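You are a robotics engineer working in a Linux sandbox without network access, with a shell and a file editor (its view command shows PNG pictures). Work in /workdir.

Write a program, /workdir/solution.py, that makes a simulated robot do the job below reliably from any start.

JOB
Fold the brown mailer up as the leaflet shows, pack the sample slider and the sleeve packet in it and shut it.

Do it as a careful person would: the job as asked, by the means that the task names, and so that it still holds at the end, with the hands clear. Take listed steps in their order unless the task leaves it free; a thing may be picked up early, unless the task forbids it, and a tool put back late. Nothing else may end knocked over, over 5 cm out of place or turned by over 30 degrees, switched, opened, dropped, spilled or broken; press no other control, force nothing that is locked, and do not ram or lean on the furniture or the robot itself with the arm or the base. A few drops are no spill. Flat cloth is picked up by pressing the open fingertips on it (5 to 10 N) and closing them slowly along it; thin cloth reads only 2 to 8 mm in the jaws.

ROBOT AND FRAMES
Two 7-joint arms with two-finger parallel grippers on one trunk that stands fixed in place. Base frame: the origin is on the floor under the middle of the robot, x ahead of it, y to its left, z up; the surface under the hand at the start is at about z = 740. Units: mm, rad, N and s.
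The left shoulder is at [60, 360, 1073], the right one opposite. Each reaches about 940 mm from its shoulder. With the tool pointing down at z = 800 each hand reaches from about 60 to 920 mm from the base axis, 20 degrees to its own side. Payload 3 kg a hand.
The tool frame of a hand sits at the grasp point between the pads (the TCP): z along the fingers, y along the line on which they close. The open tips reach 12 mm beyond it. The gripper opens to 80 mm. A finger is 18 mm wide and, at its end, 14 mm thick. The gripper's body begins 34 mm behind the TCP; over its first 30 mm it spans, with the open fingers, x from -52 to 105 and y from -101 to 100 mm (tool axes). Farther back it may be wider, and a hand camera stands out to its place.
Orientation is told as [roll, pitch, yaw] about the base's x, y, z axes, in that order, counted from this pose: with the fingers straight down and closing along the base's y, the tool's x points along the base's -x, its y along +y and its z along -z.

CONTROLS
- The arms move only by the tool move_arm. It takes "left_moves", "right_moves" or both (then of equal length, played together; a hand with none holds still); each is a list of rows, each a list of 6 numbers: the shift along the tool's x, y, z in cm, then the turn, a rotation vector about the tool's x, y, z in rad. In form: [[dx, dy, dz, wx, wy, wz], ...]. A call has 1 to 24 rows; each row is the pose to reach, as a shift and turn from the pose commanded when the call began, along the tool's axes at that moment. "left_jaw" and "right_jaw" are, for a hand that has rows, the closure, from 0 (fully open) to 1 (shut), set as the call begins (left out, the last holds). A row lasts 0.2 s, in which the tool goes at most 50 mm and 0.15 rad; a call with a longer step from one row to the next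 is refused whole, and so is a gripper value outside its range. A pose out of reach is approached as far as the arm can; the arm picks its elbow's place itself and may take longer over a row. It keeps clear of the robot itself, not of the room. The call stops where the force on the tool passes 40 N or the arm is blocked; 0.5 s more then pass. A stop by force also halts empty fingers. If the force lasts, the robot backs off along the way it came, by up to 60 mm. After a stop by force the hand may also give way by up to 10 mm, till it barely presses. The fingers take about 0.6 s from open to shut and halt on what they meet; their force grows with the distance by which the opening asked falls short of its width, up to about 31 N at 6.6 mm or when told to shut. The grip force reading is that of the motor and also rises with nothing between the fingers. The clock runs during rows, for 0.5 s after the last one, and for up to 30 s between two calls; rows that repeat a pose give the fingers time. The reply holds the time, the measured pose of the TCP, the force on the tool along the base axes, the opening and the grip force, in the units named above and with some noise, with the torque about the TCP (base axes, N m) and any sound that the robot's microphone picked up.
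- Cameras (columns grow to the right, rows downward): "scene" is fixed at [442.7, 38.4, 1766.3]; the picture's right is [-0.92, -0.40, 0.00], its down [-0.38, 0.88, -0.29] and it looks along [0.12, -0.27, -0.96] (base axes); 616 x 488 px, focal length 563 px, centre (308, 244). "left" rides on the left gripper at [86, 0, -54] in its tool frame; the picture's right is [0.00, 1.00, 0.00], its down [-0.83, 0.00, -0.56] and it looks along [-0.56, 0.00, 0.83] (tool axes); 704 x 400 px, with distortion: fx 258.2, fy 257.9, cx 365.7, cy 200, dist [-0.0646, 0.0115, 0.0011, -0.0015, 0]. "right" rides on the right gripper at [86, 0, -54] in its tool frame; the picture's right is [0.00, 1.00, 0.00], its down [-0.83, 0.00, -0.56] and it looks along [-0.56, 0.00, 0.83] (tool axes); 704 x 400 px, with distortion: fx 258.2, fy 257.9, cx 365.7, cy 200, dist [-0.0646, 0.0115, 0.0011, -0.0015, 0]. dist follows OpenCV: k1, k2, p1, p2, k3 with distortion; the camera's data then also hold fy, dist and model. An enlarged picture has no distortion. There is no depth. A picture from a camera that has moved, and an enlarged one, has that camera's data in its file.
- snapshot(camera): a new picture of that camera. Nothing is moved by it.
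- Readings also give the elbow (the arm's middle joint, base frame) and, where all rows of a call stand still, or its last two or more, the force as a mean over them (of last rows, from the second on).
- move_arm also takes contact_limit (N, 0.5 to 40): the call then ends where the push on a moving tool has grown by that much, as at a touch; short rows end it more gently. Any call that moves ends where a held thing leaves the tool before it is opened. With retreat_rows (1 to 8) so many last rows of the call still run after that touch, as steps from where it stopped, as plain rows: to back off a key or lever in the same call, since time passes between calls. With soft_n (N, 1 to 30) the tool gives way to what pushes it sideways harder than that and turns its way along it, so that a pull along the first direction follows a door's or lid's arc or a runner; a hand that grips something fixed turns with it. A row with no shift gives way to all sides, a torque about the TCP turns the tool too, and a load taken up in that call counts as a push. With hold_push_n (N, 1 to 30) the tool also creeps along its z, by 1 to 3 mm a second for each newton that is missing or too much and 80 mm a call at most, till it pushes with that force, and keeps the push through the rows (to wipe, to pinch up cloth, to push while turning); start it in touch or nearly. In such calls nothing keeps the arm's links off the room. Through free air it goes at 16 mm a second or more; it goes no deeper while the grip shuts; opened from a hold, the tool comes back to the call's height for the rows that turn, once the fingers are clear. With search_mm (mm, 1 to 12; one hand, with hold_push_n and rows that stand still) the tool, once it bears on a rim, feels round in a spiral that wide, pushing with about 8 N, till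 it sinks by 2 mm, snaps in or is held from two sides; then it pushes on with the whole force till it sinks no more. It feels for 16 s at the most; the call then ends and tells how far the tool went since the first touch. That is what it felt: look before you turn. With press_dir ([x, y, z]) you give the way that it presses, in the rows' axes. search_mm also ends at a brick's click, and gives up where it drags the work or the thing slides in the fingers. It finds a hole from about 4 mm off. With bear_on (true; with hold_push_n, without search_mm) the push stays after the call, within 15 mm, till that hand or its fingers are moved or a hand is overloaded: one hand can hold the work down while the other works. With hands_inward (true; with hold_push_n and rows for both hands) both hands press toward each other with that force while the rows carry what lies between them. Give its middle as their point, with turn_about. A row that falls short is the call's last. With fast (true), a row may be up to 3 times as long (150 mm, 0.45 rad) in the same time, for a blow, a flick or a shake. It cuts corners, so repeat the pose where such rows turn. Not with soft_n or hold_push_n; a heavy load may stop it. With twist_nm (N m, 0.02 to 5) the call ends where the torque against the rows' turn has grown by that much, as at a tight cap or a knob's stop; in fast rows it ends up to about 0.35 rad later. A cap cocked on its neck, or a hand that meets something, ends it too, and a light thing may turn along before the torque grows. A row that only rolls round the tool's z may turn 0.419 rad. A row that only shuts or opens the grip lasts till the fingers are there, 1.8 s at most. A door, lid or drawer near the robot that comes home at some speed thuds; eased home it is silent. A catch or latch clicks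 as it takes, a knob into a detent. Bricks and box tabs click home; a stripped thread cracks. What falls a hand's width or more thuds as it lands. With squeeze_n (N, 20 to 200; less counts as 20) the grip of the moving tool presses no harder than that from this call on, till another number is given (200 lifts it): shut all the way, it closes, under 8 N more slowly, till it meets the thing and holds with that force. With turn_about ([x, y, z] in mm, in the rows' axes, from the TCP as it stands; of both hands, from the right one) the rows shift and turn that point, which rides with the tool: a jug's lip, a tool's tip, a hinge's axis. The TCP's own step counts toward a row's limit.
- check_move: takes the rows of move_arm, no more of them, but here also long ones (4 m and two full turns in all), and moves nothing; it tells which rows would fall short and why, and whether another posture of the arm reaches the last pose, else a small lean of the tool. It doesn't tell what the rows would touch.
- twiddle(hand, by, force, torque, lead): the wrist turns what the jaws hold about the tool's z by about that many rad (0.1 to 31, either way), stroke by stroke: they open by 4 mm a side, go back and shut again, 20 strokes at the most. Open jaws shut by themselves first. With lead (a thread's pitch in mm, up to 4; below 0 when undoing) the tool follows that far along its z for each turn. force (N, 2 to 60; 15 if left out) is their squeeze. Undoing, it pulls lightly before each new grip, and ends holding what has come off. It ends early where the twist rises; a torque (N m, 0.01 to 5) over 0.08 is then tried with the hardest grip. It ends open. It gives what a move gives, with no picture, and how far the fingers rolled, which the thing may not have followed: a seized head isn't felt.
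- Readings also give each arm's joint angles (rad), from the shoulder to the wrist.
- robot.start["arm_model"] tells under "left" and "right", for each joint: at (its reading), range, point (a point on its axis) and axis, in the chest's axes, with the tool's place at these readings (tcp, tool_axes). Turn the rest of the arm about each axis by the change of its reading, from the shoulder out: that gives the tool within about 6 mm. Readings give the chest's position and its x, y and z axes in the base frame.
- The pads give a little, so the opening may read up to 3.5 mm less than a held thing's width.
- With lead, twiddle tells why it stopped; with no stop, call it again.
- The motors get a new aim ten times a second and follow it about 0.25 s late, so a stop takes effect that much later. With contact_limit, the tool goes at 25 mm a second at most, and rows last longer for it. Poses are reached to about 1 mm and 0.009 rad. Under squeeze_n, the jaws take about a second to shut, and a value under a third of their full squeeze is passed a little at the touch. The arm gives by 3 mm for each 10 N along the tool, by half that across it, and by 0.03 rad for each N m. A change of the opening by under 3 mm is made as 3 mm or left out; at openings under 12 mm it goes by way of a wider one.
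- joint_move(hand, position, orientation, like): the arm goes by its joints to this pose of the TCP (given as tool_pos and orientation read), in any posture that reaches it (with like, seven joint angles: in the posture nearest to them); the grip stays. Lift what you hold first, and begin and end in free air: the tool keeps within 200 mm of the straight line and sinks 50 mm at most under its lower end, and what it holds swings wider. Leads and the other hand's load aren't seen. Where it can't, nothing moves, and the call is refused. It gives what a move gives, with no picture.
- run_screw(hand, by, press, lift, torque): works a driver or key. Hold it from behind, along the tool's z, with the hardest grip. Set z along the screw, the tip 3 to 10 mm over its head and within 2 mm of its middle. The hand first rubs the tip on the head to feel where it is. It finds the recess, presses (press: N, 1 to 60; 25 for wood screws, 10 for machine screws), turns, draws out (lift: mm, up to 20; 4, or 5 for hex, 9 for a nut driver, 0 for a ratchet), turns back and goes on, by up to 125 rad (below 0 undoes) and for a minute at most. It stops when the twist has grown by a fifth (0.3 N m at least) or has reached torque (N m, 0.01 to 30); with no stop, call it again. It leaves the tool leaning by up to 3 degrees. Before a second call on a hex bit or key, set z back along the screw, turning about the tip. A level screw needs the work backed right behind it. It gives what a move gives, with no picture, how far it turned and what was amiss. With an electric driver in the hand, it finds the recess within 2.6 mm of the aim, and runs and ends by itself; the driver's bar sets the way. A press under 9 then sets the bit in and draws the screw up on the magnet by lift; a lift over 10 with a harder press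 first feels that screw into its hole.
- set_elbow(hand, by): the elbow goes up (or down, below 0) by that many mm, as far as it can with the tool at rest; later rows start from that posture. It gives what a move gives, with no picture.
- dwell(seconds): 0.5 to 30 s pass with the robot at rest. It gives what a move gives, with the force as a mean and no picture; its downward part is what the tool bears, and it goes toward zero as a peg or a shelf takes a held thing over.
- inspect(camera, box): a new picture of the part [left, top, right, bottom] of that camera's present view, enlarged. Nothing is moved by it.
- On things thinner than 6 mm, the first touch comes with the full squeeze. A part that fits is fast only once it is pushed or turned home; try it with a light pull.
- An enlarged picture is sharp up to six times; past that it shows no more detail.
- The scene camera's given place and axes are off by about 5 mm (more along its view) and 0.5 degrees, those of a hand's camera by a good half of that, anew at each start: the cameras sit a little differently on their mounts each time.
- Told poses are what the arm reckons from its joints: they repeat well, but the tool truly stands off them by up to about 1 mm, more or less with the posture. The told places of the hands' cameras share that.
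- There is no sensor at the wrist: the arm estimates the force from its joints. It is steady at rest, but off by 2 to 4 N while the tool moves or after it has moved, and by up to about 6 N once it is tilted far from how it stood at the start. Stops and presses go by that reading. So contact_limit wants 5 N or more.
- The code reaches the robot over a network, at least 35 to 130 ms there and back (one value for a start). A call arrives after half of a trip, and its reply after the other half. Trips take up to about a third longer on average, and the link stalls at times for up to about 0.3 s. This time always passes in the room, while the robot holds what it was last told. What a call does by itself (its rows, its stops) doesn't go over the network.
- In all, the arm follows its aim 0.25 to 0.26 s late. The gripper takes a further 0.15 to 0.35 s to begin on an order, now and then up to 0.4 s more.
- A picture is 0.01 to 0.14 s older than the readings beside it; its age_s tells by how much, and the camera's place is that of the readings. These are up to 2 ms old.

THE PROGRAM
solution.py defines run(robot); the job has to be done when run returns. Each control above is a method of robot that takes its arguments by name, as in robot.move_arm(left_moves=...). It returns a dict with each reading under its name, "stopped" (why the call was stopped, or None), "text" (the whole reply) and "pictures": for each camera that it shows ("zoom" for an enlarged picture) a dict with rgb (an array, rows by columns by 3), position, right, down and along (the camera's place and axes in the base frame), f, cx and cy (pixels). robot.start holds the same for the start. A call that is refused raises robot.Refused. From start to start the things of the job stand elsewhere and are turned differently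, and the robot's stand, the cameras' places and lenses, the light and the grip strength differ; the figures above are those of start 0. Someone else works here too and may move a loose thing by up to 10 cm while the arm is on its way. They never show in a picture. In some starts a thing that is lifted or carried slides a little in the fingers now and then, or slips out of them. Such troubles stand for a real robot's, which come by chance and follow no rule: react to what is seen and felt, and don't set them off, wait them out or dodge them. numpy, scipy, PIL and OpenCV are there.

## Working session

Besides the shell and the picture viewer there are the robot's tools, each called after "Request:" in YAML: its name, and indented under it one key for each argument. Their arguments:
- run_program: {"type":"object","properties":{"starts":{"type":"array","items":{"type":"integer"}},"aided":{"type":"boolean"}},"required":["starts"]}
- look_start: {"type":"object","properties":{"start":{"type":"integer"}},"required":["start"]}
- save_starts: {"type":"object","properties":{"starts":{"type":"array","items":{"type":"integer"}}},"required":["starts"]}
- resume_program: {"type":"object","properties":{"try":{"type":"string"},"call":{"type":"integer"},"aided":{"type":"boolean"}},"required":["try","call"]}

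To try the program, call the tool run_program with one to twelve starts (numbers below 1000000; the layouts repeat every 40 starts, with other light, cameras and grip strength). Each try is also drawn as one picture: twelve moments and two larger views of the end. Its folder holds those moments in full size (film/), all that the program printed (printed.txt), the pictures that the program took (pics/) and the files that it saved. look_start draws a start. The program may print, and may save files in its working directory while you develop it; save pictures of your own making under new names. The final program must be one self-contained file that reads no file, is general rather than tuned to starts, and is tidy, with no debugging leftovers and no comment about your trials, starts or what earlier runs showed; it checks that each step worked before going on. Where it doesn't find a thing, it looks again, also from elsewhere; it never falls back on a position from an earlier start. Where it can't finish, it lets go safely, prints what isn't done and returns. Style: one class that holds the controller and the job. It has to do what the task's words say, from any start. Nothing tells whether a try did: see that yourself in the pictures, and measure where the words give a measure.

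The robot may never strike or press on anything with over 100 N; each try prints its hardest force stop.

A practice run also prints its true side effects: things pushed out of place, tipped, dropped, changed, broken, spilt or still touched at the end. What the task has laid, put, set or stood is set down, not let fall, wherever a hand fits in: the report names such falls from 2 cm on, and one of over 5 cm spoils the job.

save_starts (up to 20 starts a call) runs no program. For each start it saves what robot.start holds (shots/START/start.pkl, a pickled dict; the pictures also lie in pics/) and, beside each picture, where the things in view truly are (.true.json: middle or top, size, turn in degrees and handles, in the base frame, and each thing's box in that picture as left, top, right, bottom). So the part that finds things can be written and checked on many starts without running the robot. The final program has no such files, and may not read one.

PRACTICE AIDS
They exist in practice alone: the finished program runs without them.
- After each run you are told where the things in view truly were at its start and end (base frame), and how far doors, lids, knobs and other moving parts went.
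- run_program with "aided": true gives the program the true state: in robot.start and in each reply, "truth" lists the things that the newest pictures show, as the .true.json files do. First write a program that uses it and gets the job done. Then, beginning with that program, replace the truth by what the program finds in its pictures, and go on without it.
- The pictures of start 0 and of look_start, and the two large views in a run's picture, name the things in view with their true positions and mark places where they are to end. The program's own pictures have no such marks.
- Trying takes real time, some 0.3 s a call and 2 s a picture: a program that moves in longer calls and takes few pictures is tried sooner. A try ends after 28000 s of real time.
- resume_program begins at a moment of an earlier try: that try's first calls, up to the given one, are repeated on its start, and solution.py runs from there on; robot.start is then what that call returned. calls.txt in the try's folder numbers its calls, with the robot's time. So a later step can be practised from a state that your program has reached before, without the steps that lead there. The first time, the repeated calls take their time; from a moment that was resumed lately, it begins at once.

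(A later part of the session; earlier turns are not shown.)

Request:
run_program:
  starts: [100,101,102,103,104,105,106,107,108,109,110,111]

```text
start 100: the program ran to its end; ended at 860 s after 462 calls; force stops 0; side effects: none; picture: runs/093_start100/film.png
truly, at the start (base frame, mm): brown mailer middle [526.0, 55.0, 741.0], turned 51.0 degrees; sample slider middle [704.0, 323.0, 749.0], turned 154.0 degrees; brown mailer inside top [523.0, 57.0, 743.0], turned 51.0 degrees; sleeve packet middle [491.0, -214.0, 749.0], turned 68.0 degrees; brown mailer right lid wing middle [459.0, 243.0, 741.0], turned to 0.0 degrees (shut 90.0, open 0.0); brown mailer right back ear middle [532.0, 196.0, 741.0], turned to 0.0 degrees (shut 90.0, open 0.0); brown mailer left front ear middle [520.0, -86.0, 741.0], turned to -0.0 degrees (shut 90.0, open 0.0); brown mailer right wall top middle [626.0, 180.0, 741.0], turned to 0.0 degrees (shut 90.0, open 0.0); brown mailer right inner wall middle [647.0, 206.0, 741.0], turned to 0.0 degrees (shut 90.0, open 0.0); brown mailer lid middle [394.0, 161.0, 741.0], turned to -0.0 degrees (shut 90.0, open 0.0); brown mailer right outer wall middle [604.0, 152.0, 741.0], turned to -0.0 degrees (shut 90.0, open 0.0); brown mailer back wall middle [459.0, 109.0, 741.0], turned to -0.0 degrees (shut 90.0, open 0.0); brown mailer left inner wall middle [404.0, -96.0, 741.0], turned to 0.0 degrees (shut 90.0, open 0.0); brown mailer left wall top middle [426.0, -70.0, 741.0], turned to 0.0 degrees (shut 90.0, open 0.0); brown mailer tuck flap middle [331.0, 211.0, 741.0], turned to -0.0 degrees (shut 90.0, open 0.0); brown mailer left outer wall middle [448.0, -43.0, 741.0], turned to -0.0 degrees (shut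 90.0, open 0.0)
truly, at the end (base frame, mm): brown mailer right wall top middle [397.0, 5.0, 805.0], turned to 87.8 degrees (shut 90.0, open 0.0); brown mailer lid middle [487.0, 5.0, 803.0], turned to 90.9 degrees (shut 90.0, open 0.0); brown mailer front wall middle [487.0, 60.0, 773.0], turned to 89.5 degrees (shut 90.0, open 0.0); brown mailer tuck flap middle [487.0, 57.0, 773.0], turned to 88.7 degrees (shut 90.0, open 0.0); brown mailer back wall middle [488.0, -48.0, 773.0], turned to 90.9 degrees (shut 90.0, open 0.0); brown mailer right lid wing middle [406.0, 3.0, 780.0], turned to 90.5 degrees (shut 90.0, open 0.0); brown mailer right outer wall middle [394.0, 4.0, 773.0], turned to 89.6 degrees (shut 90.0, open 0.0); brown mailer left wall top middle [578.0, 6.0, 805.0], turned to 89.0 degrees (shut 90.0, open 0.0); brown mailer left inner wall middle [574.0, 6.0, 774.0], turned to 90.3 degrees (shut 90.0, open 0.0); brown mailer left outer wall middle [581.0, 6.0, 773.0], turned to 89.6 degrees (shut 90.0, open 0.0)
truly, parts that move: brown mailer right lid wing turns from 90 (shut) to 0 (open) degrees: 0 at the start, -1.3 to 158.7 on the way, 90.5 at the end; brown mailer right back ear turns from 90 (shut) to 0 (open) degrees: 0 at the start, -0.3 to 158.3 on the way, 89.5 at the end; brown mailer left front ear turns from 90 (shut) to 0 (open) degrees: -0 at the start, -0 to 159.2 on the way, 89.5 at the end; brown mailer right wall top turns from 90 (shut) to 0 (open) degrees: 0 at the start, 0 to 89.7 on the way, 87.8 at the end; brown mailer right inner wall turns from 90 (shut) to 0 (open) degrees: 0 at the start, 0 to 110.6 on the way, 91.5 at the end; brown mailer lid turns from 90 (shut) to 0 (open) degrees: -0 at the start, -4 to 90.9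 on the way, 90.9 at the end; brown mailer right outer wall turns from 90 (shut) to 0 (open) degrees: -0 at the start, -2.9 to 90.4 on the way, 89.6 at the end; brown mailer back wall turns from 90 (shut) to 0 (open) degrees: -0 at the start, -0 to 137.9 on the way, 90.9 at the end
The mailer is folded, packed and shut.

start 101: the program ran to its end; ended at 826 s after 427 calls; force stops 0; side effects: none; picture: runs/093_start101/film.png
truly, at the start (base frame, mm): brown mailer middle [429.0, -72.0, 741.0], turned -116.0 degrees; sample slider middle [658.0, 209.0, 749.0], turned 116.0 degrees; brown mailer inside top [433.0, -74.0, 743.0], turned -116.0 degrees; sleeve packet middle [459.0, -355.0, 749.0], turned 114.0 degrees; brown mailer right lid wing middle [535.0, -241.0, 741.0], turned to 0.0 degrees (shut 90.0, open 0.0); brown mailer right back ear middle [454.0, -211.0, 741.0], turned to 0.0 degrees (shut 90.0, open 0.0); brown mailer left inner wall middle [515.0, 102.0, 741.0], turned to 0.0 degrees (shut 90.0, open 0.0); brown mailer right wall top middle [359.0, -215.0, 741.0], turned to 0.0 degrees (shut 90.0, open 0.0); brown mailer right inner wall middle [343.0, -246.0, 741.0], turned to 0.0 degrees (shut 90.0, open 0.0); brown mailer right outer wall middle [374.0, -184.0, 741.0], turned to -0.0 degrees (shut 90.0, open 0.0); brown mailer lid middle [581.0, -147.0, 741.0], turned to -0.0 degrees (shut 90.0, open 0.0); brown mailer left wall top middle [500.0, 72.0, 741.0], turned to 0.0 degrees (shut 90.0, open 0.0); brown mailer back wall middle [506.0, -110.0, 741.0], turned to -0.0 degrees (shut 90.0, open 0.0); brown mailer tuck flap middle [653.0, -182.0, 741.0], turned to -0.0 degrees (shut 90.0, open 0.0); brown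 mailer left outer wall middle [484.0, 40.0, 741.0], turned to -0.0 degrees (shut 90.0, open 0.0); brown mailer left back ear middle [555.0, -7.0, 741.0], turned to 0.0 degrees (shut 90.0, open 0.0)
truly, at the end (base frame, mm): brown mailer right wall top middle [401.0, 3.0, 805.0], turned to 88.7 degrees (shut 90.0, open 0.0); brown mailer lid middle [491.0, 2.0, 803.0], turned to 91.2 degrees (shut 90.0, open 0.0); brown mailer front wall middle [491.0, 57.0, 773.0], turned to 89.5 degrees (shut 90.0, open 0.0); brown mailer tuck flap middle [491.0, 54.0, 773.0], turned to 88.4 degrees (shut 90.0, open 0.0); brown mailer back wall middle [492.0, -51.0, 773.0], turned to 90.8 degrees (shut 90.0, open 0.0); brown mailer right lid wing middle [410.0, 2.0, 779.0], turned to 92.5 degrees (shut 90.0, open 0.0); brown mailer right outer wall middle [398.0, 3.0, 773.0], turned to 89.6 degrees (shut 90.0, open 0.0); brown mailer left wall top middle [582.0, 3.0, 805.0], turned to 89.5 degrees (shut 90.0, open 0.0); brown mailer left inner wall middle [578.0, 3.0, 774.0], turned to 89.8 degrees (shut 90.0, open 0.0); brown mailer left outer wall middle [585.0, 3.0, 773.0], turned to 89.6 degrees (shut 90.0, open 0.0)
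truly, parts that move: brown mailer right lid wing turns from 90 (shut) to 0 (open) degrees: 0 at the start, -1.3 to 160.1 on the way, 92.5 at the end; brown mailer right back ear turns from 90 (shut) to 0 (open) degrees: 0 at the start, -0.1 to 160.2 on the way, 89.5 at the end; brown mailer left inner wall turns from 90 (shut) to 0 (open) degrees: 0 at the start, 0 to 108.1 on the way, 89.8 at the end; brown mailer right wall top turns from 90 (shut) to 0 (open) degrees: 0 at the start, 0 to 98.8 on the way, 88.7 at the end; brown mailer right inner wall turns from 90 (shut) to 0 (open) degrees: 0 at the start, 0 to 110.6 on the way, 90.6 at the end; brown mailer right outer wall turns from 90 (shut) to 0 (open) degrees: -0 at the start, -2.4 to 90.4 on the way, 89.6 at the end; brown mailer lid turns from 90 (shut) to 0 (open) degrees: -0 at the start, -4.2 to 91.2 on the way, 91.2 at the end; brown mailer left wall top turns from 90 (shut) to 0 (open) degrees: 0 at the start, 0 to 99.1 on the way, 89.5 at the end
The mailer is folded, packed and shut.

start 102: the program ran to its end; ended at 811 s after 423 calls; force stops 0; side effects: none; picture: runs/093_start102/film.png
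truly, at the start (base frame, mm): brown mailer middle [472.0, -113.0, 741.0], turned -117.0 degrees; sample slider middle [589.0, 154.0, 749.0], turned 118.0 degrees; brown mailer inside top [476.0, -115.0, 743.0], turned -117.0 degrees; sleeve packet middle [526.0, -429.0, 749.0], turned 9.0 degrees; brown mailer left front ear middle [449.0, 27.0, 741.0], turned to -0.0 degrees (shut 90.0, open 0.0); brown mailer left wall top middle [545.0, 30.0, 741.0], turned to 0.0 degrees (shut 90.0, open 0.0); brown mailer left outer wall middle [529.0, -1.0, 741.0], turned to -0.0 degrees (shut 90.0, open 0.0); brown mailer left inner wall middle [560.0, 60.0, 741.0], turned to 0.0 degrees (shut 90.0, open 0.0); brown mailer right lid wing middle [576.0, -284.0, 741.0], turned to 0.0 degrees (shut 90.0, open 0.0); brown mailer front wall middle [396.0, -74.0, 741.0], turned to 0.0 degrees (shut 90.0, open 0.0); brown mailer left back ear middle [599.0, -50.0, 741.0], turned to 0.0 degrees (shut 90.0, open 0.0); brown mailer right back ear middle [496.0, -252.0, 741.0], turned to 0.0 degrees (shut 90.0, open 0.0); brown mailer lid middle [623.0, -190.0, 741.0], turned to -0.0 degrees (shut 90.0, open 0.0); brown mailer back wall middle [549.0, -152.0, 741.0], turned to -0.0 degrees (shut 90.0, open 0.0); brown mailer tuck flap middle [695.0, -226.0, 741.0], turned to -0.0 degrees (shut 90.0, open 0.0); brown mailer right wall top middle [400.0, -255.0, 741.0], turned to 0.0 degrees (shut 90.0, open 0.0)
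truly, at the end (base frame, mm): brown mailer right wall top middle [399.0, 5.0, 805.0], turned to 87.4 degrees (shut 90.0, open 0.0); brown mailer lid middle [489.0, 5.0, 803.0], turned to 90.9 degrees (shut 90.0, open 0.0); brown mailer front wall middle [489.0, 60.0, 773.0], turned to 89.5 degrees (shut 90.0, open 0.0); brown mailer tuck flap middle [489.0, 57.0, 773.0], turned to 88.7 degrees (shut 90.0, open 0.0); brown mailer back wall middle [489.0, -48.0, 773.0], turned to 90.8 degrees (shut 90.0, open 0.0); brown mailer right lid wing middle [408.0, 4.0, 780.0], turned to 90.8 degrees (shut 90.0, open 0.0); brown mailer right outer wall middle [396.0, 5.0, 773.0], turned to 89.6 degrees (shut 90.0, open 0.0); brown mailer left wall top middle [580.0, 5.0, 805.0], turned to 88.8 degrees (shut 90.0, open 0.0); brown mailer left inner wall middle [576.0, 5.0, 774.0], turned to 90.6 degrees (shut 90.0, open 0.0); brown mailer left outer wall middle [583.0, 6.0, 773.0], turned to 89.6 degrees (shut 90.0, open 0.0)
truly, parts that move: brown mailer left front ear turns from 90 (shut) to 0 (open) degrees: -0 at the start, -0 to 158.7 on the way, 89.5 at the end; brown mailer left wall top turns from 90 (shut) to 0 (open) degrees: 0 at the start, 0 to 99.1 on the way, 88.8 at the end; brown mailer left outer wall turns from 90 (shut) to 0 (open) degrees: -0 at the start, -0 to 90.4 on the way, 89.6 at the end; brown mailer left inner wall turns from 90 (shut) to 0 (open) degrees: 0 at the start, 0 to 107.9 on the way, 90.6 at the end; brown mailer right lid wing turns from 90 (shut) to 0 (open) degrees: 0 at the start, -1.4 to 158.5 on the way, 90.8 at the end; brown mailer front wall turns from 90 (shut) to 0 (open) degrees: 0 at the start, -4 to 97.5 on the way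, 89.5 at the end; brown mailer left back ear turns from 90 (shut) to 0 (open) degrees: 0 at the start, 0 to 159.5 on the way, 89.5 at the end; brown mailer right back ear turns from 90 (shut) to 0 (open) degrees: 0 at the start, -0.5 to 160 on the way, 89.5 at the end
The mailer is folded, packed and shut.

start 103: the program ran to its end; ended at 840 s after 426 calls; force stops 0; side effects: none; picture: runs/093_start103/film.png
truly, at the start (base frame, mm): brown mailer middle [472.0, 43.0, 741.0], turned -62.0 degrees; sample slider middle [603.0, 332.0, 749.0], turned -159.0 degrees; brown mailer inside top [475.0, 45.0, 743.0], turned -62.0 degrees; sleeve packet middle [409.0, -205.0, 749.0], turned -125.0 degrees; brown mailer right inner wall middle [562.0, -129.0, 741.0], turned to 0.0 degrees (shut 90.0, open 0.0); brown mailer right wall top middle [546.0, -98.0, 741.0], turned to 0.0 degrees (shut 90.0, open 0.0); brown mailer right front ear middle [451.0, -97.0, 741.0], turned to -0.0 degrees (shut 90.0, open 0.0); brown mailer right outer wall middle [530.0, -68.0, 741.0], turned to -0.0 degrees (shut 90.0, open 0.0); brown mailer right back ear middle [599.0, -18.0, 741.0], turned to 0.0 degrees (shut 90.0, open 0.0); brown mailer left back ear middle [493.0, 183.0, 741.0], turned to 0.0 degrees (shut 90.0, open 0.0); brown mailer left inner wall middle [381.0, 215.0, 741.0], turned to 0.0 degrees (shut 90.0, open 0.0); brown mailer left wall top middle [397.0, 184.0, 741.0], turned to 0.0 degrees (shut 90.0, open 0.0); brown mailer left lid wing middle [573.0, 215.0, 741.0], turned to 0.0 degrees (shut 90.0, open 0.0); brown mailer left outer wall middle [414.0, 154.0, 741.0], turned to -0.0 degrees (shut 90.0, open 0.0); brown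 mailer front wall middle [397.0, 3.0, 741.0], turned to 0.0 degrees (shut 90.0, open 0.0); brown mailer back wall middle [548.0, 83.0, 741.0], turned to -0.0 degrees (shut 90.0, open 0.0)
truly, at the end (base frame, mm): brown mailer middle [491.0, 5.0, 741.0], turned -180.0 degrees; brown mailer right wall top middle [401.0, 5.0, 805.0], turned to 88.9 degrees (shut 90.0, open 0.0); brown mailer lid middle [491.0, 4.0, 803.0], turned to 91.0 degrees (shut 90.0, open 0.0); brown mailer front wall middle [491.0, 59.0, 773.0], turned to 89.4 degrees (shut 90.0, open 0.0); brown mailer tuck flap middle [491.0, 56.0, 773.0], turned to 88.6 degrees (shut 90.0, open 0.0); brown mailer back wall middle [491.0, -49.0, 773.0], turned to 91.0 degrees (shut 90.0, open 0.0); brown mailer right lid wing middle [410.0, 4.0, 779.0], turned to 92.5 degrees (shut 90.0, open 0.0); brown mailer right outer wall middle [398.0, 5.0, 773.0], turned to 89.6 degrees (shut 90.0, open 0.0); brown mailer left wall top middle [581.0, 5.0, 805.0], turned to 88.9 degrees (shut 90.0, open 0.0); brown mailer left inner wall middle [577.0, 5.0, 774.0], turned to 90.5 degrees (shut 90.0, open 0.0); brown mailer left outer wall middle [585.0, 5.0, 773.0], turned to 89.6 degrees (shut 90.0, open 0.0)
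truly, parts that move: brown mailer right inner wall turns from 90 (shut) to 0 (open) degrees: 0 at the start, 0 to 109.5 on the way, 90.4 at the end; brown mailer right wall top turns from 90 (shut) to 0 (open) degrees: 0 at the start, 0 to 98.5 on the way, 88.9 at the end; brown mailer right front ear turns from 90 (shut) to 0 (open) degrees: -0 at the start, -0 to 156.2 on the way, 89.5 at the end; brown mailer right outer wall turns from 90 (shut) to 0 (open) degrees: -0 at the start, -2.3 to 90.4 on the way, 89.6 at the end; brown mailer right back ear turns from 90 (shut) to 0 (open) degrees: 0 at the start, -0.3 to 159.7 on the way, 89.5 at the end; brown mailer left back ear turns from 90 (shut) to 0 (open) degrees: 0 at the start, 0 to 160.7 on the way, 89.5 at the end; brown mailer left inner wall turns from 90 (shut) to 0 (open) degrees: 0 at the start, 0 to 107.1 on the way, 90.5 at the end; brown mailer left wall top turns from 90 (shut) to 0 (open) degrees: 0 at the start, 0 to 99.1 on the way, 88.9 at the end
The mailer is folded, packed and shut.

start 104: the program ran to its end; ended at 807 s after 426 calls; force stops 1, the hardest at 40 N; side effects: none; picture: runs/093_start104/film.png
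truly, at the start (base frame, mm): brown mailer middle [459.0, -36.0, 741.0], turned -96.0 degrees; sample slider middle [354.0, 345.0, 749.0], turned 176.0 degrees; brown mailer inside top [463.0, -37.0, 743.0], turned -96.0 degrees; sleeve packet middle [625.0, -344.0, 749.0], turned 164.0 degrees; brown mailer left inner wall middle [480.0, 157.0, 741.0], turned to 0.0 degrees (shut 90.0, open 0.0); brown mailer left wall top middle [476.0, 123.0, 741.0], turned to 0.0 degrees (shut 90.0, open 0.0); brown mailer left outer wall middle [472.0, 88.0, 741.0], turned to -0.0 degrees (shut 90.0, open 0.0); brown mailer left back ear middle [555.0, 68.0, 741.0], turned to 0.0 degrees (shut 90.0, open 0.0); brown mailer left front ear middle [388.0, 86.0, 741.0], turned to -0.0 degrees (shut 90.0, open 0.0); brown mailer left lid wing middle [639.0, 51.0, 741.0], turned to 0.0 degrees (shut 90.0, open 0.0); brown mailer right back ear middle [531.0, -158.0, 741.0], turned to 0.0 degrees (shut 90.0, open 0.0); brown mailer right inner wall middle [439.0, -229.0, 741.0], turned to 0.0 degrees (shut 90.0, open 0.0); brown mailer right lid wing middle [617.0, -159.0, 741.0], turned to 0.0 degrees (shut 90.0, open 0.0); brown mailer right wall top middle [442.0, -195.0, 741.0], turned to 0.0 degrees (shut 90.0, open 0.0); brown mailer right outer wall middle [446.0, -160.0, 741.0], turned to -0.0 degrees (shut 90.0, open 0.0); brown mailer back wall middle [544.0, -45.0, 741.0], turned to -0.0 degrees (shut 90.0, open 0.0)
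truly, at the end (base frame, mm): brown mailer right wall top middle [400.0, 5.0, 805.0], turned to 88.8 degrees (shut 90.0, open 0.0); brown mailer lid middle [491.0, 4.0, 803.0], turned to 90.9 degrees (shut 90.0, open 0.0); brown mailer front wall middle [491.0, 59.0, 773.0], turned to 89.5 degrees (shut 90.0, open 0.0); brown mailer tuck flap middle [491.0, 56.0, 773.0], turned to 88.7 degrees (shut 90.0, open 0.0); brown mailer back wall middle [491.0, -49.0, 773.0], turned to 90.8 degrees (shut 90.0, open 0.0); brown mailer right lid wing middle [409.0, 4.0, 780.0], turned to 91.2 degrees (shut 90.0, open 0.0); brown mailer right outer wall middle [397.0, 5.0, 773.0], turned to 89.6 degrees (shut 90.0, open 0.0); brown mailer left wall top middle [581.0, 4.0, 805.0], turned to 88.8 degrees (shut 90.0, open 0.0); brown mailer left inner wall middle [577.0, 4.0, 774.0], turned to 90.6 degrees (shut 90.0, open 0.0); brown mailer left outer wall middle [584.0, 4.0, 773.0], turned to 89.6 degrees (shut 90.0, open 0.0)
truly, parts that move: brown mailer left inner wall turns from 90 (shut) to 0 (open) degrees: 0 at the start, 0 to 109.5 on the way, 90.6 at the end; brown mailer left wall top turns from 90 (shut) to 0 (open) degrees: 0 at the start, 0 to 98.7 on the way, 88.8 at the end; brown mailer left outer wall turns from 90 (shut) to 0 (open) degrees: -0 at the start, -0 to 90.4 on the way, 89.6 at the end; brown mailer left back ear turns from 90 (shut) to 0 (open) degrees: 0 at the start, 0 to 160.1 on the way, 89.5 at the end; brown mailer left front ear turns from 90 (shut) to 0 (open) degrees: -0 at the start, -0 to 157.2 on the way, 89.5 at the end; brown mailer left lid wing turns from 90 (shut) to 0 (open) degrees: 0 at the start, -0.1 to 161.5 on the way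, 91 at the end; brown mailer right back ear turns from 90 (shut) to 0 (open) degrees: 0 at the start, -0.5 to 159.9 on the way, 89.5 at the end; brown mailer right inner wall turns from 90 (shut) to 0 (open) degrees: 0 at the start, 0 to 109.5 on the way, 90.5 at the end
The mailer is folded, packed and shut.

start 105: the program ran to its end; ended at 892 s after 463 calls; force stops 0; side effects: none; picture: runs/093_start105/film.png
truly, at the start (base frame, mm): brown mailer middle [623.0, -51.0, 741.0], turned 177.0 degrees; sample slider middle [519.0, 128.0, 749.0], turned -45.0 degrees; brown mailer inside top [622.0, -55.0, 743.0], turned 177.0 degrees; sleeve packet middle [710.0, -425.0, 749.0], turned -9.0 degrees; brown mailer tuck flap middle [611.0, -300.0, 741.0], turned to -0.0 degrees (shut 90.0, open 0.0); brown mailer right lid wing middle [510.0, -216.0, 741.0], turned to 0.0 degrees (shut 90.0, open 0.0); brown mailer lid middle [615.0, -220.0, 741.0], turned to -0.0 degrees (shut 90.0, open 0.0); brown mailer right front ear middle [513.0, 38.0, 741.0], turned to -0.0 degrees (shut 90.0, open 0.0); brown mailer front wall middle [627.0, 34.0, 741.0], turned to 0.0 degrees (shut 90.0, open 0.0); brown mailer right back ear middle [505.0, -130.0, 741.0], turned to 0.0 degrees (shut 90.0, open 0.0); brown mailer back wall middle [619.0, -137.0, 741.0], turned to -0.0 degrees (shut 90.0, open 0.0); brown mailer left lid wing middle [720.0, -225.0, 741.0], turned to 0.0 degrees (shut 90.0, open 0.0); brown mailer right outer wall middle [498.0, -45.0, 741.0], turned to -0.0 degrees (shut 90.0, open 0.0); brown mailer right wall top middle [463.0, -43.0, 741.0], turned to -0.0 degrees (shut 90.0, open 0.0); brown mailer right inner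 wall middle [429.0, -42.0, 741.0], turned to -0.0 degrees (shut 90.0, open 0.0); brown mailer left front ear middle [740.0, 28.0, 741.0], turned to -0.0 degrees (shut 90.0, open 0.0)
truly, at the end (base frame, mm): brown mailer right wall top middle [427.0, 4.0, 805.0], turned to 85.5 degrees (shut 90.0, open 0.0); brown mailer lid middle [517.0, 3.0, 803.0], turned to 91.2 degrees (shut 90.0, open 0.0); brown mailer front wall middle [517.0, 58.0, 773.0], turned to 89.5 degrees (shut 90.0, open 0.0); brown mailer tuck flap middle [517.0, 55.0, 773.0], turned to 88.4 degrees (shut 90.0, open 0.0); brown mailer back wall middle [517.0, -50.0, 773.0], turned to 90.8 degrees (shut 90.0, open 0.0); brown mailer right lid wing middle [436.0, 2.0, 780.0], turned to 91.1 degrees (shut 90.0, open 0.0); brown mailer right outer wall middle [424.0, 4.0, 773.0], turned to 89.6 degrees (shut 90.0, open 0.0); brown mailer left wall top middle [607.0, 4.0, 805.0], turned to 88.4 degrees (shut 90.0, open 0.0); brown mailer left inner wall middle [604.0, 4.0, 774.0], turned to 91.0 degrees (shut 90.0, open 0.0); brown mailer left outer wall middle [611.0, 4.0, 773.0], turned to 89.6 degrees (shut 90.0, open 0.0)
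truly, parts that move: brown mailer tuck flap turns from 90 (shut) to 0 (open) degrees: -0 at the start, -0 to 108 on the way, 88.4 at the end; brown mailer right lid wing turns from 90 (shut) to 0 (open) degrees: 0 at the start, -1.4 to 159.3 on the way, 91.1 at the end; brown mailer lid turns from 90 (shut) to 0 (open) degrees: -0 at the start, -4.6 to 91.2 on the way, 91.2 at the end; brown mailer right front ear turns from 90 (shut) to 0 (open) degrees: -0 at the start, -0 to 156.1 on the way, 89.5 at the end; brown mailer front wall turns from 90 (shut) to 0 (open) degrees: 0 at the start, -4 to 96.7 on the way, 89.5 at the end; brown mailer right back ear turns from 90 (shut) to 0 (open) degrees: 0 at the start, -0.5 to 159.6 on the way, 89.5 at the end; brown mailer back wall turns from 90 (shut) to 0 (open) degrees: -0 at the start, -0.2 to 137.9 on the way, 90.8 at the end; brown mailer left lid wing turns from 90 (shut) to 0 (open) degrees: 0 at the start, -0.3 to 158.4 on the way, 90.6 at the end
The mailer is folded, packed and shut.

start 106: the program ran to its end; ended at 805 s after 422 calls; force stops 0; side effects: none; picture: runs/093_start106/film.png
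truly, at the start (base frame, mm): brown mailer middle [494.0, -28.0, 741.0], turned -77.0 degrees; sample slider middle [571.0, 285.0, 749.0], turned 44.0 degrees; brown mailer inside top [498.0, -27.0, 743.0], turned -77.0 degrees; sleeve packet middle [681.0, -280.0, 749.0], turned 118.0 degrees; brown mailer right inner wall middle [538.0, -217.0, 741.0], turned to 0.0 degrees (shut 90.0, open 0.0); brown mailer right wall top middle [530.0, -183.0, 741.0], turned to 0.0 degrees (shut 90.0, open 0.0); brown mailer right outer wall middle [522.0, -149.0, 741.0], turned to -0.0 degrees (shut 90.0, open 0.0); brown mailer right back ear middle [601.0, -120.0, 741.0], turned to 0.0 degrees (shut 90.0, open 0.0); brown mailer right front ear middle [438.0, -158.0, 741.0], turned to -0.0 degrees (shut 90.0, open 0.0); brown mailer right lid wing middle [683.0, -92.0, 741.0], turned to 0.0 degrees (shut 90.0, open 0.0); brown mailer left inner wall middle [450.0, 161.0, 741.0], turned to 0.0 degrees (shut 90.0, open 0.0); brown mailer left wall top middle [458.0, 128.0, 741.0], turned to 0.0 degrees (shut 90.0, open 0.0); brown mailer left back ear middle [550.0, 102.0, 741.0], turned to 0.0 degrees (shut 90.0, open 0.0); brown mailer left outer wall middle [466.0, 94.0, 741.0], turned to -0.0 degrees (shut 90.0, open 0.0); brown mailer back wall middle [577.0, -8.0, 741.0], turned to -0.0 degrees (shut 90.0, open 0.0); brown mailer left lid wing middle [635.0, 113.0, 741.0], turned to 0.0 degrees (shut 90.0, open 0.0)
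truly, at the end (base frame, mm): brown mailer right wall top middle [401.0, 3.0, 805.0], turned to 87.3 degrees (shut 90.0, open 0.0); brown mailer lid middle [491.0, 3.0, 803.0], turned to 91.0 degrees (shut 90.0, open 0.0); brown mailer front wall middle [491.0, 58.0, 773.0], turned to 89.4 degrees (shut 90.0, open 0.0); brown mailer tuck flap middle [491.0, 55.0, 773.0], turned to 88.6 degrees (shut 90.0, open 0.0); brown mailer back wall middle [491.0, -50.0, 773.0], turned to 91.0 degrees (shut 90.0, open 0.0); brown mailer right lid wing middle [409.0, 2.0, 779.0], turned to 90.3 degrees (shut 90.0, open 0.0); brown mailer right outer wall middle [397.0, 3.0, 773.0], turned to 89.6 degrees (shut 90.0, open 0.0); brown mailer left wall top middle [581.0, 5.0, 805.0], turned to 88.4 degrees (shut 90.0, open 0.0); brown mailer left inner wall middle [577.0, 5.0, 774.0], turned to 90.9 degrees (shut 90.0, open 0.0); brown mailer left outer wall middle [585.0, 5.0, 773.0], turned to 89.6 degrees (shut 90.0, open 0.0)
truly, parts that move: brown mailer right inner wall turns from 90 (shut) to 0 (open) degrees: 0 at the start, 0 to 111.3 on the way, 92 at the end; brown mailer right wall top turns from 90 (shut) to 0 (open) degrees: 0 at the start, 0 to 89.3 on the way, 87.3 at the end; brown mailer right outer wall turns from 90 (shut) to 0 (open) degrees: -0 at the start, -2.6 to 90.4 on the way, 89.6 at the end; brown mailer right back ear turns from 90 (shut) to 0 (open) degrees: 0 at the start, -0.2 to 159.9 on the way, 89.5 at the end; brown mailer right front ear turns from 90 (shut) to 0 (open) degrees: -0 at the start, -0 to 154.3 on the way, 89.5 at the end; brown mailer right lid wing turns from 90 (shut) to 0 (open) degrees: 0 at the start, -1.3 to 158 on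 the way, 90.3 at the end; brown mailer left inner wall turns from 90 (shut) to 0 (open) degrees: 0 at the start, 0 to 107.6 on the way, 90.9 at the end; brown mailer left wall top turns from 90 (shut) to 0 (open) degrees: 0 at the start, 0 to 99.3 on the way, 88.4 at the end
The mailer is folded, packed and shut.

start 107: the program ran to its end; ended at 780 s after 410 calls; force stops 0; side effects: none; picture: runs/093_start107/film.png
truly, at the start (base frame, mm): brown mailer middle [490.0, -129.0, 741.0], turned -93.0 degrees; sample slider middle [643.0, 282.0, 749.0], turned -47.0 degrees; brown mailer inside top [494.0, -129.0, 743.0], turned -93.0 degrees; sleeve packet middle [437.0, -466.0, 749.0], turned 171.0 degrees; brown mailer left inner wall middle [499.0, 65.0, 741.0], turned to 0.0 degrees (shut 90.0, open 0.0); brown mailer left wall top middle [497.0, 31.0, 741.0], turned to 0.0 degrees (shut 90.0, open 0.0); brown mailer left outer wall middle [496.0, -4.0, 741.0], turned to -0.0 degrees (shut 90.0, open 0.0); brown mailer left front ear middle [411.0, -11.0, 741.0], turned to -0.0 degrees (shut 90.0, open 0.0); brown mailer left back ear middle [579.0, -19.0, 741.0], turned to 0.0 degrees (shut 90.0, open 0.0); brown mailer right inner wall middle [481.0, -323.0, 741.0], turned to 0.0 degrees (shut 90.0, open 0.0); brown mailer right back ear middle [569.0, -246.0, 741.0], turned to 0.0 degrees (shut 90.0, open 0.0); brown mailer right wall top middle [483.0, -288.0, 741.0], turned to 0.0 degrees (shut 90.0, open 0.0); brown mailer right outer wall middle [484.0, -254.0, 741.0], turned to -0.0 degrees (shut 90.0, open 0.0); brown mailer right lid wing middle [655.0, -242.0, 741.0], turned to 0.0 degrees (shut 90.0, open 0.0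); brown mailer front wall middle [405.0, -125.0, 741.0], turned to 0.0 degrees (shut 90.0, open 0.0); brown mailer left lid wing middle [664.0, -31.0, 741.0], turned to 0.0 degrees (shut 90.0, open 0.0)
truly, at the end (base frame, mm): brown mailer right wall top middle [400.0, 4.0, 805.0], turned to 89.4 degrees (shut 90.0, open 0.0); brown mailer lid middle [490.0, 3.0, 802.0], turned to 91.5 degrees (shut 90.0, open 0.0); brown mailer front wall middle [491.0, 58.0, 773.0], turned to 89.5 degrees (shut 90.0, open 0.0); brown mailer tuck flap middle [490.0, 55.0, 772.0], turned to 88.1 degrees (shut 90.0, open 0.0); brown mailer back wall middle [490.0, -50.0, 773.0], turned to 90.9 degrees (shut 90.0, open 0.0); brown mailer right lid wing middle [408.0, 3.0, 779.0], turned to 90.2 degrees (shut 90.0, open 0.0); brown mailer right outer wall middle [397.0, 4.0, 773.0], turned to 89.6 degrees (shut 90.0, open 0.0); brown mailer left wall top middle [581.0, 3.0, 805.0], turned to 89.0 degrees (shut 90.0, open 0.0); brown mailer left inner wall middle [577.0, 3.0, 774.0], turned to 90.4 degrees (shut 90.0, open 0.0); brown mailer left outer wall middle [584.0, 3.0, 773.0], turned to 89.6 degrees (shut 90.0, open 0.0)
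truly, parts that move: brown mailer left inner wall turns from 90 (shut) to 0 (open) degrees: 0 at the start, 0 to 109.1 on the way, 90.4 at the end; brown mailer left wall top turns from 90 (shut) to 0 (open) degrees: 0 at the start, 0 to 98.7 on the way, 89 at the end; brown mailer left outer wall turns from 90 (shut) to 0 (open) degrees: -0 at the start, -0 to 90.4 on the way, 89.6 at the end; brown mailer left front ear turns from 90 (shut) to 0 (open) degrees: -0 at the start, -0 to 160.4 on the way, 89.5 at the end; brown mailer left back ear turns from 90 (shut) to 0 (open) degrees: 0 at the start, 0 to 159.4 on the way, 89.5 at the end; brown mailer right inner wall turns from 90 (shut) to 0 (open) degrees: 0 at the start, 0 to 108.7 on the way, 89.9 at the end; brown mailer right back ear turns from 90 (shut) to 0 (open) degrees: 0 at the start, -0.4 to 159.7 on the way, 89.5 at the end; brown mailer right wall top turns from 90 (shut) to 0 (open) degrees: 0 at the start, 0 to 98.5 on the way, 89.4 at the end
The mailer is folded, packed and shut.

start 108: the program ran to its end; ended at 833 s after 442 calls; force stops 0; side effects: none; picture: runs/093_start108/film.png
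truly, at the start (base frame, mm): brown mailer middle [520.0, -103.0, 741.0], turned -78.0 degrees; sample slider middle [462.0, 168.0, 749.0], turned 64.0 degrees; brown mailer inside top [523.0, -102.0, 743.0], turned -78.0 degrees; sleeve packet middle [480.0, -377.0, 749.0], turned -139.0 degrees; brown mailer right inner wall middle [559.0, -293.0, 741.0], turned to 0.0 degrees (shut 90.0, open 0.0); brown mailer right wall top middle [552.0, -259.0, 741.0], turned to 0.0 degrees (shut 90.0, open 0.0); brown mailer left back ear middle [579.0, 26.0, 741.0], turned to 0.0 degrees (shut 90.0, open 0.0); brown mailer left lid wing middle [665.0, 35.0, 741.0], turned to 0.0 degrees (shut 90.0, open 0.0); brown mailer left inner wall middle [480.0, 88.0, 741.0], turned to 0.0 degrees (shut 90.0, open 0.0); brown mailer right outer wall middle [545.0, -225.0, 741.0], turned to -0.0 degrees (shut 90.0, open 0.0); brown mailer left wall top middle [487.0, 54.0, 741.0], turned to 0.0 degrees (shut 90.0, open 0.0); brown mailer left outer wall middle [494.0, 20.0, 741.0], turned to -0.0 degrees (shut 90.0, open 0.0); brown mailer right front ear middle [460.0, -231.0, 741.0], turned to -0.0 degrees (shut 90.0, open 0.0); brown mailer right back ear middle [625.0, -197.0, 741.0], turned to 0.0 degrees (shut 90.0, open 0.0); brown mailer lid middle [686.0, -68.0, 741.0], turned to -0.0 degrees (shut 90.0, open 0.0); brown mailer back wall middle [603.0, -85.0, 741.0], turned to -0.0 degrees (shut 90.0, open 0.0)
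truly, at the end (base frame, mm): brown mailer right wall top middle [401.0, 5.0, 805.0], turned to 88.3 degrees (shut 90.0, open 0.0); brown mailer lid middle [491.0, 4.0, 803.0], turned to 90.5 degrees (shut 90.0, open 0.0); brown mailer front wall middle [491.0, 59.0, 773.0], turned to 89.5 degrees (shut 90.0, open 0.0); brown mailer tuck flap middle [491.0, 56.0, 774.0], turned to 89.1 degrees (shut 90.0, open 0.0); brown mailer back wall middle [491.0, -49.0, 773.0], turned to 90.9 degrees (shut 90.0, open 0.0); brown mailer right lid wing middle [409.0, 4.0, 780.0], turned to 90.7 degrees (shut 90.0, open 0.0); brown mailer right outer wall middle [398.0, 5.0, 773.0], turned to 89.6 degrees (shut 90.0, open 0.0); brown mailer left wall top middle [581.0, 5.0, 805.0], turned to 88.2 degrees (shut 90.0, open 0.0); brown mailer left inner wall middle [577.0, 5.0, 774.0], turned to 91.2 degrees (shut 90.0, open 0.0); brown mailer left outer wall middle [585.0, 5.0, 773.0], turned to 89.6 degrees (shut 90.0, open 0.0)
truly, parts that move: brown mailer right inner wall turns from 90 (shut) to 0 (open) degrees: 0 at the start, 0 to 110.7 on the way, 91 at the end; brown mailer right wall top turns from 90 (shut) to 0 (open) degrees: 0 at the start, 0 to 98.8 on the way, 88.3 at the end; brown mailer left back ear turns from 90 (shut) to 0 (open) degrees: 0 at the start, 0 to 158.6 on the way, 89.5 at the end; brown mailer left lid wing turns from 90 (shut) to 0 (open) degrees: 0 at the start, -0.2 to 158.4 on the way, 90.5 at the end; brown mailer left inner wall turns from 90 (shut) to 0 (open) degrees: 0 at the start, 0 to 111.2 on the way, 91.2 at the end; brown mailer right outer wall turns from 90 (shut) to 0 (open) degrees: -0 at the start, -2.7 to 90.4 on the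 way, 89.6 at the end; brown mailer left wall top turns from 90 (shut) to 0 (open) degrees: 0 at the start, 0 to 99.3 on the way, 88.2 at the end; brown mailer left outer wall turns from 90 (shut) to 0 (open) degrees: -0 at the start, -0.1 to 90.4 on the way, 89.6 at the end
The mailer is folded, packed and shut.

start 109: the program ran to its end; ended at 811 s after 429 calls; force stops 0; side effects: none; picture: runs/093_start109/film.png
truly, at the start (base frame, mm): brown mailer middle [541.0, -106.0, 741.0], turned -60.0 degrees; sample slider middle [526.0, 283.0, 749.0], turned 151.0 degrees; brown mailer inside top [544.0, -104.0, 743.0], turned -60.0 degrees; sleeve packet middle [671.0, -377.0, 749.0], turned -68.0 degrees; brown mailer left lid wing middle [636.0, 69.0, 741.0], turned to 0.0 degrees (shut 90.0, open 0.0); brown mailer left back ear middle [558.0, 35.0, 741.0], turned to 0.0 degrees (shut 90.0, open 0.0); brown mailer tuck flap middle [758.0, 17.0, 741.0], turned to -0.0 degrees (shut 90.0, open 0.0); brown mailer lid middle [688.0, -22.0, 741.0], turned to -0.0 degrees (shut 90.0, open 0.0); brown mailer left inner wall middle [445.0, 63.0, 741.0], turned to 0.0 degrees (shut 90.0, open 0.0); brown mailer left wall top middle [462.0, 33.0, 741.0], turned to 0.0 degrees (shut 90.0, open 0.0); brown mailer left outer wall middle [479.0, 3.0, 741.0], turned to -0.0 degrees (shut 90.0, open 0.0); brown mailer right front ear middle [524.0, -246.0, 741.0], turned to -0.0 degrees (shut 90.0, open 0.0); brown mailer back wall middle [615.0, -64.0, 741.0], turned to -0.0 degrees (shut 90.0, open 0.0); brown mailer right inner wall middle [636.0, -275.0, 741.0], turned to 0.0 degrees (shut 90.0, open 0.0); brown mailer right wall top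 middle [619.0, -245.0, 741.0], turned to 0.0 degrees (shut 90.0, open 0.0); brown mailer right outer wall middle [602.0, -215.0, 741.0], turned to -0.0 degrees (shut 90.0, open 0.0)
truly, at the end (base frame, mm): brown mailer right wall top middle [401.0, 4.0, 805.0], turned to 88.7 degrees (shut 90.0, open 0.0); brown mailer lid middle [491.0, 3.0, 803.0], turned to 90.5 degrees (shut 90.0, open 0.0); brown mailer tuck flap middle [491.0, 55.0, 774.0], turned to 89.2 degrees (shut 90.0, open 0.0); brown mailer front wall middle [491.0, 58.0, 773.0], turned to 89.5 degrees (shut 90.0, open 0.0); brown mailer back wall middle [491.0, -50.0, 773.0], turned to 90.8 degrees (shut 90.0, open 0.0); brown mailer right lid wing middle [410.0, 3.0, 780.0], turned to 90.8 degrees (shut 90.0, open 0.0); brown mailer right outer wall middle [398.0, 4.0, 773.0], turned to 89.6 degrees (shut 90.0, open 0.0); brown mailer left wall top middle [582.0, 4.0, 805.0], turned to 88.4 degrees (shut 90.0, open 0.0); brown mailer left inner wall middle [578.0, 4.0, 774.0], turned to 91.0 degrees (shut 90.0, open 0.0); brown mailer left outer wall middle [585.0, 4.0, 773.0], turned to 89.6 degrees (shut 90.0, open 0.0)
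truly, parts that move: brown mailer left lid wing turns from 90 (shut) to 0 (open) degrees: 0 at the start, 0 to 158.5 on the way, 90.2 at the end; brown mailer left back ear turns from 90 (shut) to 0 (open) degrees: 0 at the start, -0.6 to 158.6 on the way, 89.5 at the end; brown mailer tuck flap turns from 90 (shut) to 0 (open) degrees: -0 at the start, -0 to 130.7 on the way, 89.2 at the end; brown mailer lid turns from 90 (shut) to 0 (open) degrees: -0 at the start, -4 to 90.5 on the way, 90.5 at the end; brown mailer left inner wall turns from 90 (shut) to 0 (open) degrees: 0 at the start, 0 to 110.8 on the way, 91 at the end; brown mailer left wall top turns from 90 (shut) to 0 (open) degrees: 0 at the start, 0 to 98.9 on the way, 88.4 at the end; brown mailer left outer wall turns from 90 (shut) to 0 (open) degrees: -0 at the start, -0.1 to 90.4 on the way, 89.6 at the end; brown mailer right front ear turns from 90 (shut) to 0 (open) degrees: -0 at the start, -0 to 154.5 on the way, 89.5 at the end
The mailer is folded, packed and shut.

start 110: the program ran to its end; ended at 857 s after 445 calls; force stops 0; side effects: none; picture: runs/093_start110/film.png
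truly, at the start (base frame, mm): brown mailer middle [625.0, -62.0, 741.0], turned -146.0 degrees; sample slider middle [696.0, 232.0, 749.0], turned 172.0 degrees; brown mailer inside top [627.0, -66.0, 743.0], turned -146.0 degrees; sleeve packet middle [465.0, -323.0, 749.0], turned 146.0 degrees; brown mailer right inner wall middle [464.0, -171.0, 741.0], turned to 0.0 degrees (shut 90.0, open 0.0); brown mailer right wall top middle [493.0, -152.0, 741.0], turned to 0.0 degrees (shut 90.0, open 0.0); brown mailer right outer wall middle [522.0, -132.0, 741.0], turned to -0.0 degrees (shut 90.0, open 0.0); brown mailer right back ear middle [578.0, -196.0, 741.0], turned to 0.0 degrees (shut 90.0, open 0.0); brown mailer right lid wing middle [633.0, -262.0, 741.0], turned to 0.0 degrees (shut 90.0, open 0.0); brown mailer right front ear middle [484.0, -56.0, 741.0], turned to -0.0 degrees (shut 90.0, open 0.0); brown mailer left front ear middle [672.0, 71.0, 741.0], turned to -0.0 degrees (shut 90.0, open 0.0); brown mailer front wall middle [578.0, 8.0, 741.0], turned to 0.0 degrees (shut 90.0, open 0.0); brown mailer back wall middle [673.0, -133.0, 741.0], turned to -0.0 degrees (shut 90.0, open 0.0); brown mailer lid middle [720.0, -203.0, 741.0], turned to -0.0 degrees (shut 90.0, open 0.0); brown mailer left outer wall middle [729.0, 8.0, 741.0], turned to -0.0 degrees (shut 90.0, open 0.0); brown mailer left wall top middle [758.0, 27.0, 741.0], turned to 0.0 degrees (shut 90.0, open 0.0)
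truly, at the end (base frame, mm): brown mailer right wall top middle [400.0, 3.0, 805.0], turned to 88.8 degrees (shut 90.0, open 0.0); brown mailer lid middle [491.0, 4.0, 803.0], turned to 91.2 degrees (shut 90.0, open 0.0); brown mailer front wall middle [490.0, 58.0, 773.0], turned to 89.5 degrees (shut 90.0, open 0.0); brown mailer tuck flap middle [490.0, 55.0, 773.0], turned to 88.4 degrees (shut 90.0, open 0.0); brown mailer back wall middle [491.0, -49.0, 773.0], turned to 90.8 degrees (shut 90.0, open 0.0); brown mailer right lid wing middle [409.0, 2.0, 779.0], turned to 90.9 degrees (shut 90.0, open 0.0); brown mailer right outer wall middle [397.0, 3.0, 773.0], turned to 89.6 degrees (shut 90.0, open 0.0); brown mailer left wall top middle [581.0, 5.0, 805.0], turned to 88.8 degrees (shut 90.0, open 0.0); brown mailer left inner wall middle [577.0, 5.0, 774.0], turned to 90.5 degrees (shut 90.0, open 0.0); brown mailer left outer wall middle [584.0, 5.0, 773.0], turned to 89.6 degrees (shut 90.0, open 0.0)
truly, parts that move: brown mailer right inner wall turns from 90 (shut) to 0 (open) degrees: 0 at the start, 0 to 109.7 on the way, 90.6 at the end; brown mailer right wall top turns from 90 (shut) to 0 (open) degrees: 0 at the start, 0 to 98.6 on the way, 88.8 at the end; brown mailer right outer wall turns from 90 (shut) to 0 (open) degrees: -0 at the start, -2.4 to 90.4 on the way, 89.6 at the end; brown mailer right back ear turns from 90 (shut) to 0 (open) degrees: 0 at the start, -0.4 to 160.2 on the way, 89.5 at the end; brown mailer right lid wing turns from 90 (shut) to 0 (open) degrees: 0 at the start, -1.4 to 158.5 on the way, 90.9 at the end; brown mailer right front ear turns from 90 (shut) to 0 (open) degrees: -0 at the start, -0 to 155.4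 on the way, 89.5 at the end; brown mailer left front ear turns from 90 (shut) to 0 (open) degrees: -0 at the start, -0 to 157.8 on the way, 89.5 at the end; brown mailer front wall turns from 90 (shut) to 0 (open) degrees: 0 at the start, -3.3 to 98.8 on the way, 89.5 at the end
The mailer is folded, packed and shut.

start 111: the program ran to its end; ended at 834 s after 435 calls; force stops 0; side effects: none; picture: runs/093_start111/film.png
truly, at the start (base frame, mm): brown mailer middle [534.0, -55.0, 741.0], turned 52.0 degrees; sample slider middle [502.0, 412.0, 749.0], turned -6.0 degrees; brown mailer inside top [531.0, -52.0, 743.0], turned 52.0 degrees; sleeve packet middle [712.0, -256.0, 749.0], turned -139.0 degrees; brown mailer front wall middle [600.0, -108.0, 741.0], turned to 0.0 degrees (shut 90.0, open 0.0); brown mailer left front ear middle [529.0, -196.0, 741.0], turned to -0.0 degrees (shut 90.0, open 0.0); brown mailer right inner wall middle [654.0, 97.0, 741.0], turned to 0.0 degrees (shut 90.0, open 0.0); brown mailer right back ear middle [539.0, 87.0, 741.0], turned to 0.0 degrees (shut 90.0, open 0.0); brown mailer right wall top middle [633.0, 71.0, 741.0], turned to 0.0 degrees (shut 90.0, open 0.0); brown mailer right lid wing middle [466.0, 133.0, 741.0], turned to 0.0 degrees (shut 90.0, open 0.0); brown mailer right outer wall middle [611.0, 43.0, 741.0], turned to -0.0 degrees (shut 90.0, open 0.0); brown mailer right front ear middle [670.0, -18.0, 741.0], turned to -0.0 degrees (shut 90.0, open 0.0); brown mailer left outer wall middle [456.0, -152.0, 741.0], turned to -0.0 degrees (shut 90.0, open 0.0); brown mailer left wall top middle [434.0, -180.0, 741.0], turned to 0.0 degrees (shut 90.0, open 0.0);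 brown mailer left inner wall middle [413.0, -207.0, 741.0], turned to 0.0 degrees (shut 90.0, open 0.0); brown mailer back wall middle [467.0, -1.0, 741.0], turned to -0.0 degrees (shut 90.0, open 0.0)
truly, at the end (base frame, mm): brown mailer right wall top middle [401.0, 3.0, 805.0], turned to 87.7 degrees (shut 90.0, open 0.0); brown mailer lid middle [491.0, 3.0, 802.0], turned to 91.5 degrees (shut 90.0, open 0.0); brown mailer front wall middle [491.0, 58.0, 773.0], turned to 89.5 degrees (shut 90.0, open 0.0); brown mailer tuck flap middle [491.0, 55.0, 772.0], turned to 88.1 degrees (shut 90.0, open 0.0); brown mailer back wall middle [491.0, -50.0, 773.0], turned to 90.9 degrees (shut 90.0, open 0.0); brown mailer right lid wing middle [409.0, 2.0, 779.0], turned to 90.2 degrees (shut 90.0, open 0.0); brown mailer right outer wall middle [398.0, 3.0, 773.0], turned to 89.6 degrees (shut 90.0, open 0.0); brown mailer left wall top middle [581.0, 4.0, 805.0], turned to 88.6 degrees (shut 90.0, open 0.0); brown mailer left inner wall middle [577.0, 4.0, 774.0], turned to 90.8 degrees (shut 90.0, open 0.0); brown mailer left outer wall middle [585.0, 4.0, 773.0], turned to 89.6 degrees (shut 90.0, open 0.0)
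truly, parts that move: brown mailer front wall turns from 90 (shut) to 0 (open) degrees: 0 at the start, -3.6 to 98.7 on the way, 89.5 at the end; brown mailer left front ear turns from 90 (shut) to 0 (open) degrees: -0 at the start, -0 to 157.8 on the way, 89.5 at the end; brown mailer right inner wall turns from 90 (shut) to 0 (open) degrees: 0 at the start, 0 to 110.5 on the way, 91.5 at the end; brown mailer right back ear turns from 90 (shut) to 0 (open) degrees: 0 at the start, -0.3 to 159.5 on the way, 89.5 at the end; brown mailer right wall top turns from 90 (shut) to 0 (open) degrees: 0 at the start, 0 to 89.8 on the way, 87.7 at the end; brown mailer right lid wing turns from 90 (shut) to 0 (open) degrees: 0 at the start, -1.4 to 161.2 on the way, 90.2 at the end; brown mailer right outer wall turns from 90 (shut) to 0 (open) degrees: -0 at the start, -2.6 to 90.3 on the way, 89.6 at the end; brown mailer right front ear turns from 90 (shut) to 0 (open) degrees: -0 at the start, -0 to 156.4 on the way, 89.5 at the end
The mailer is folded, packed and shut.
```

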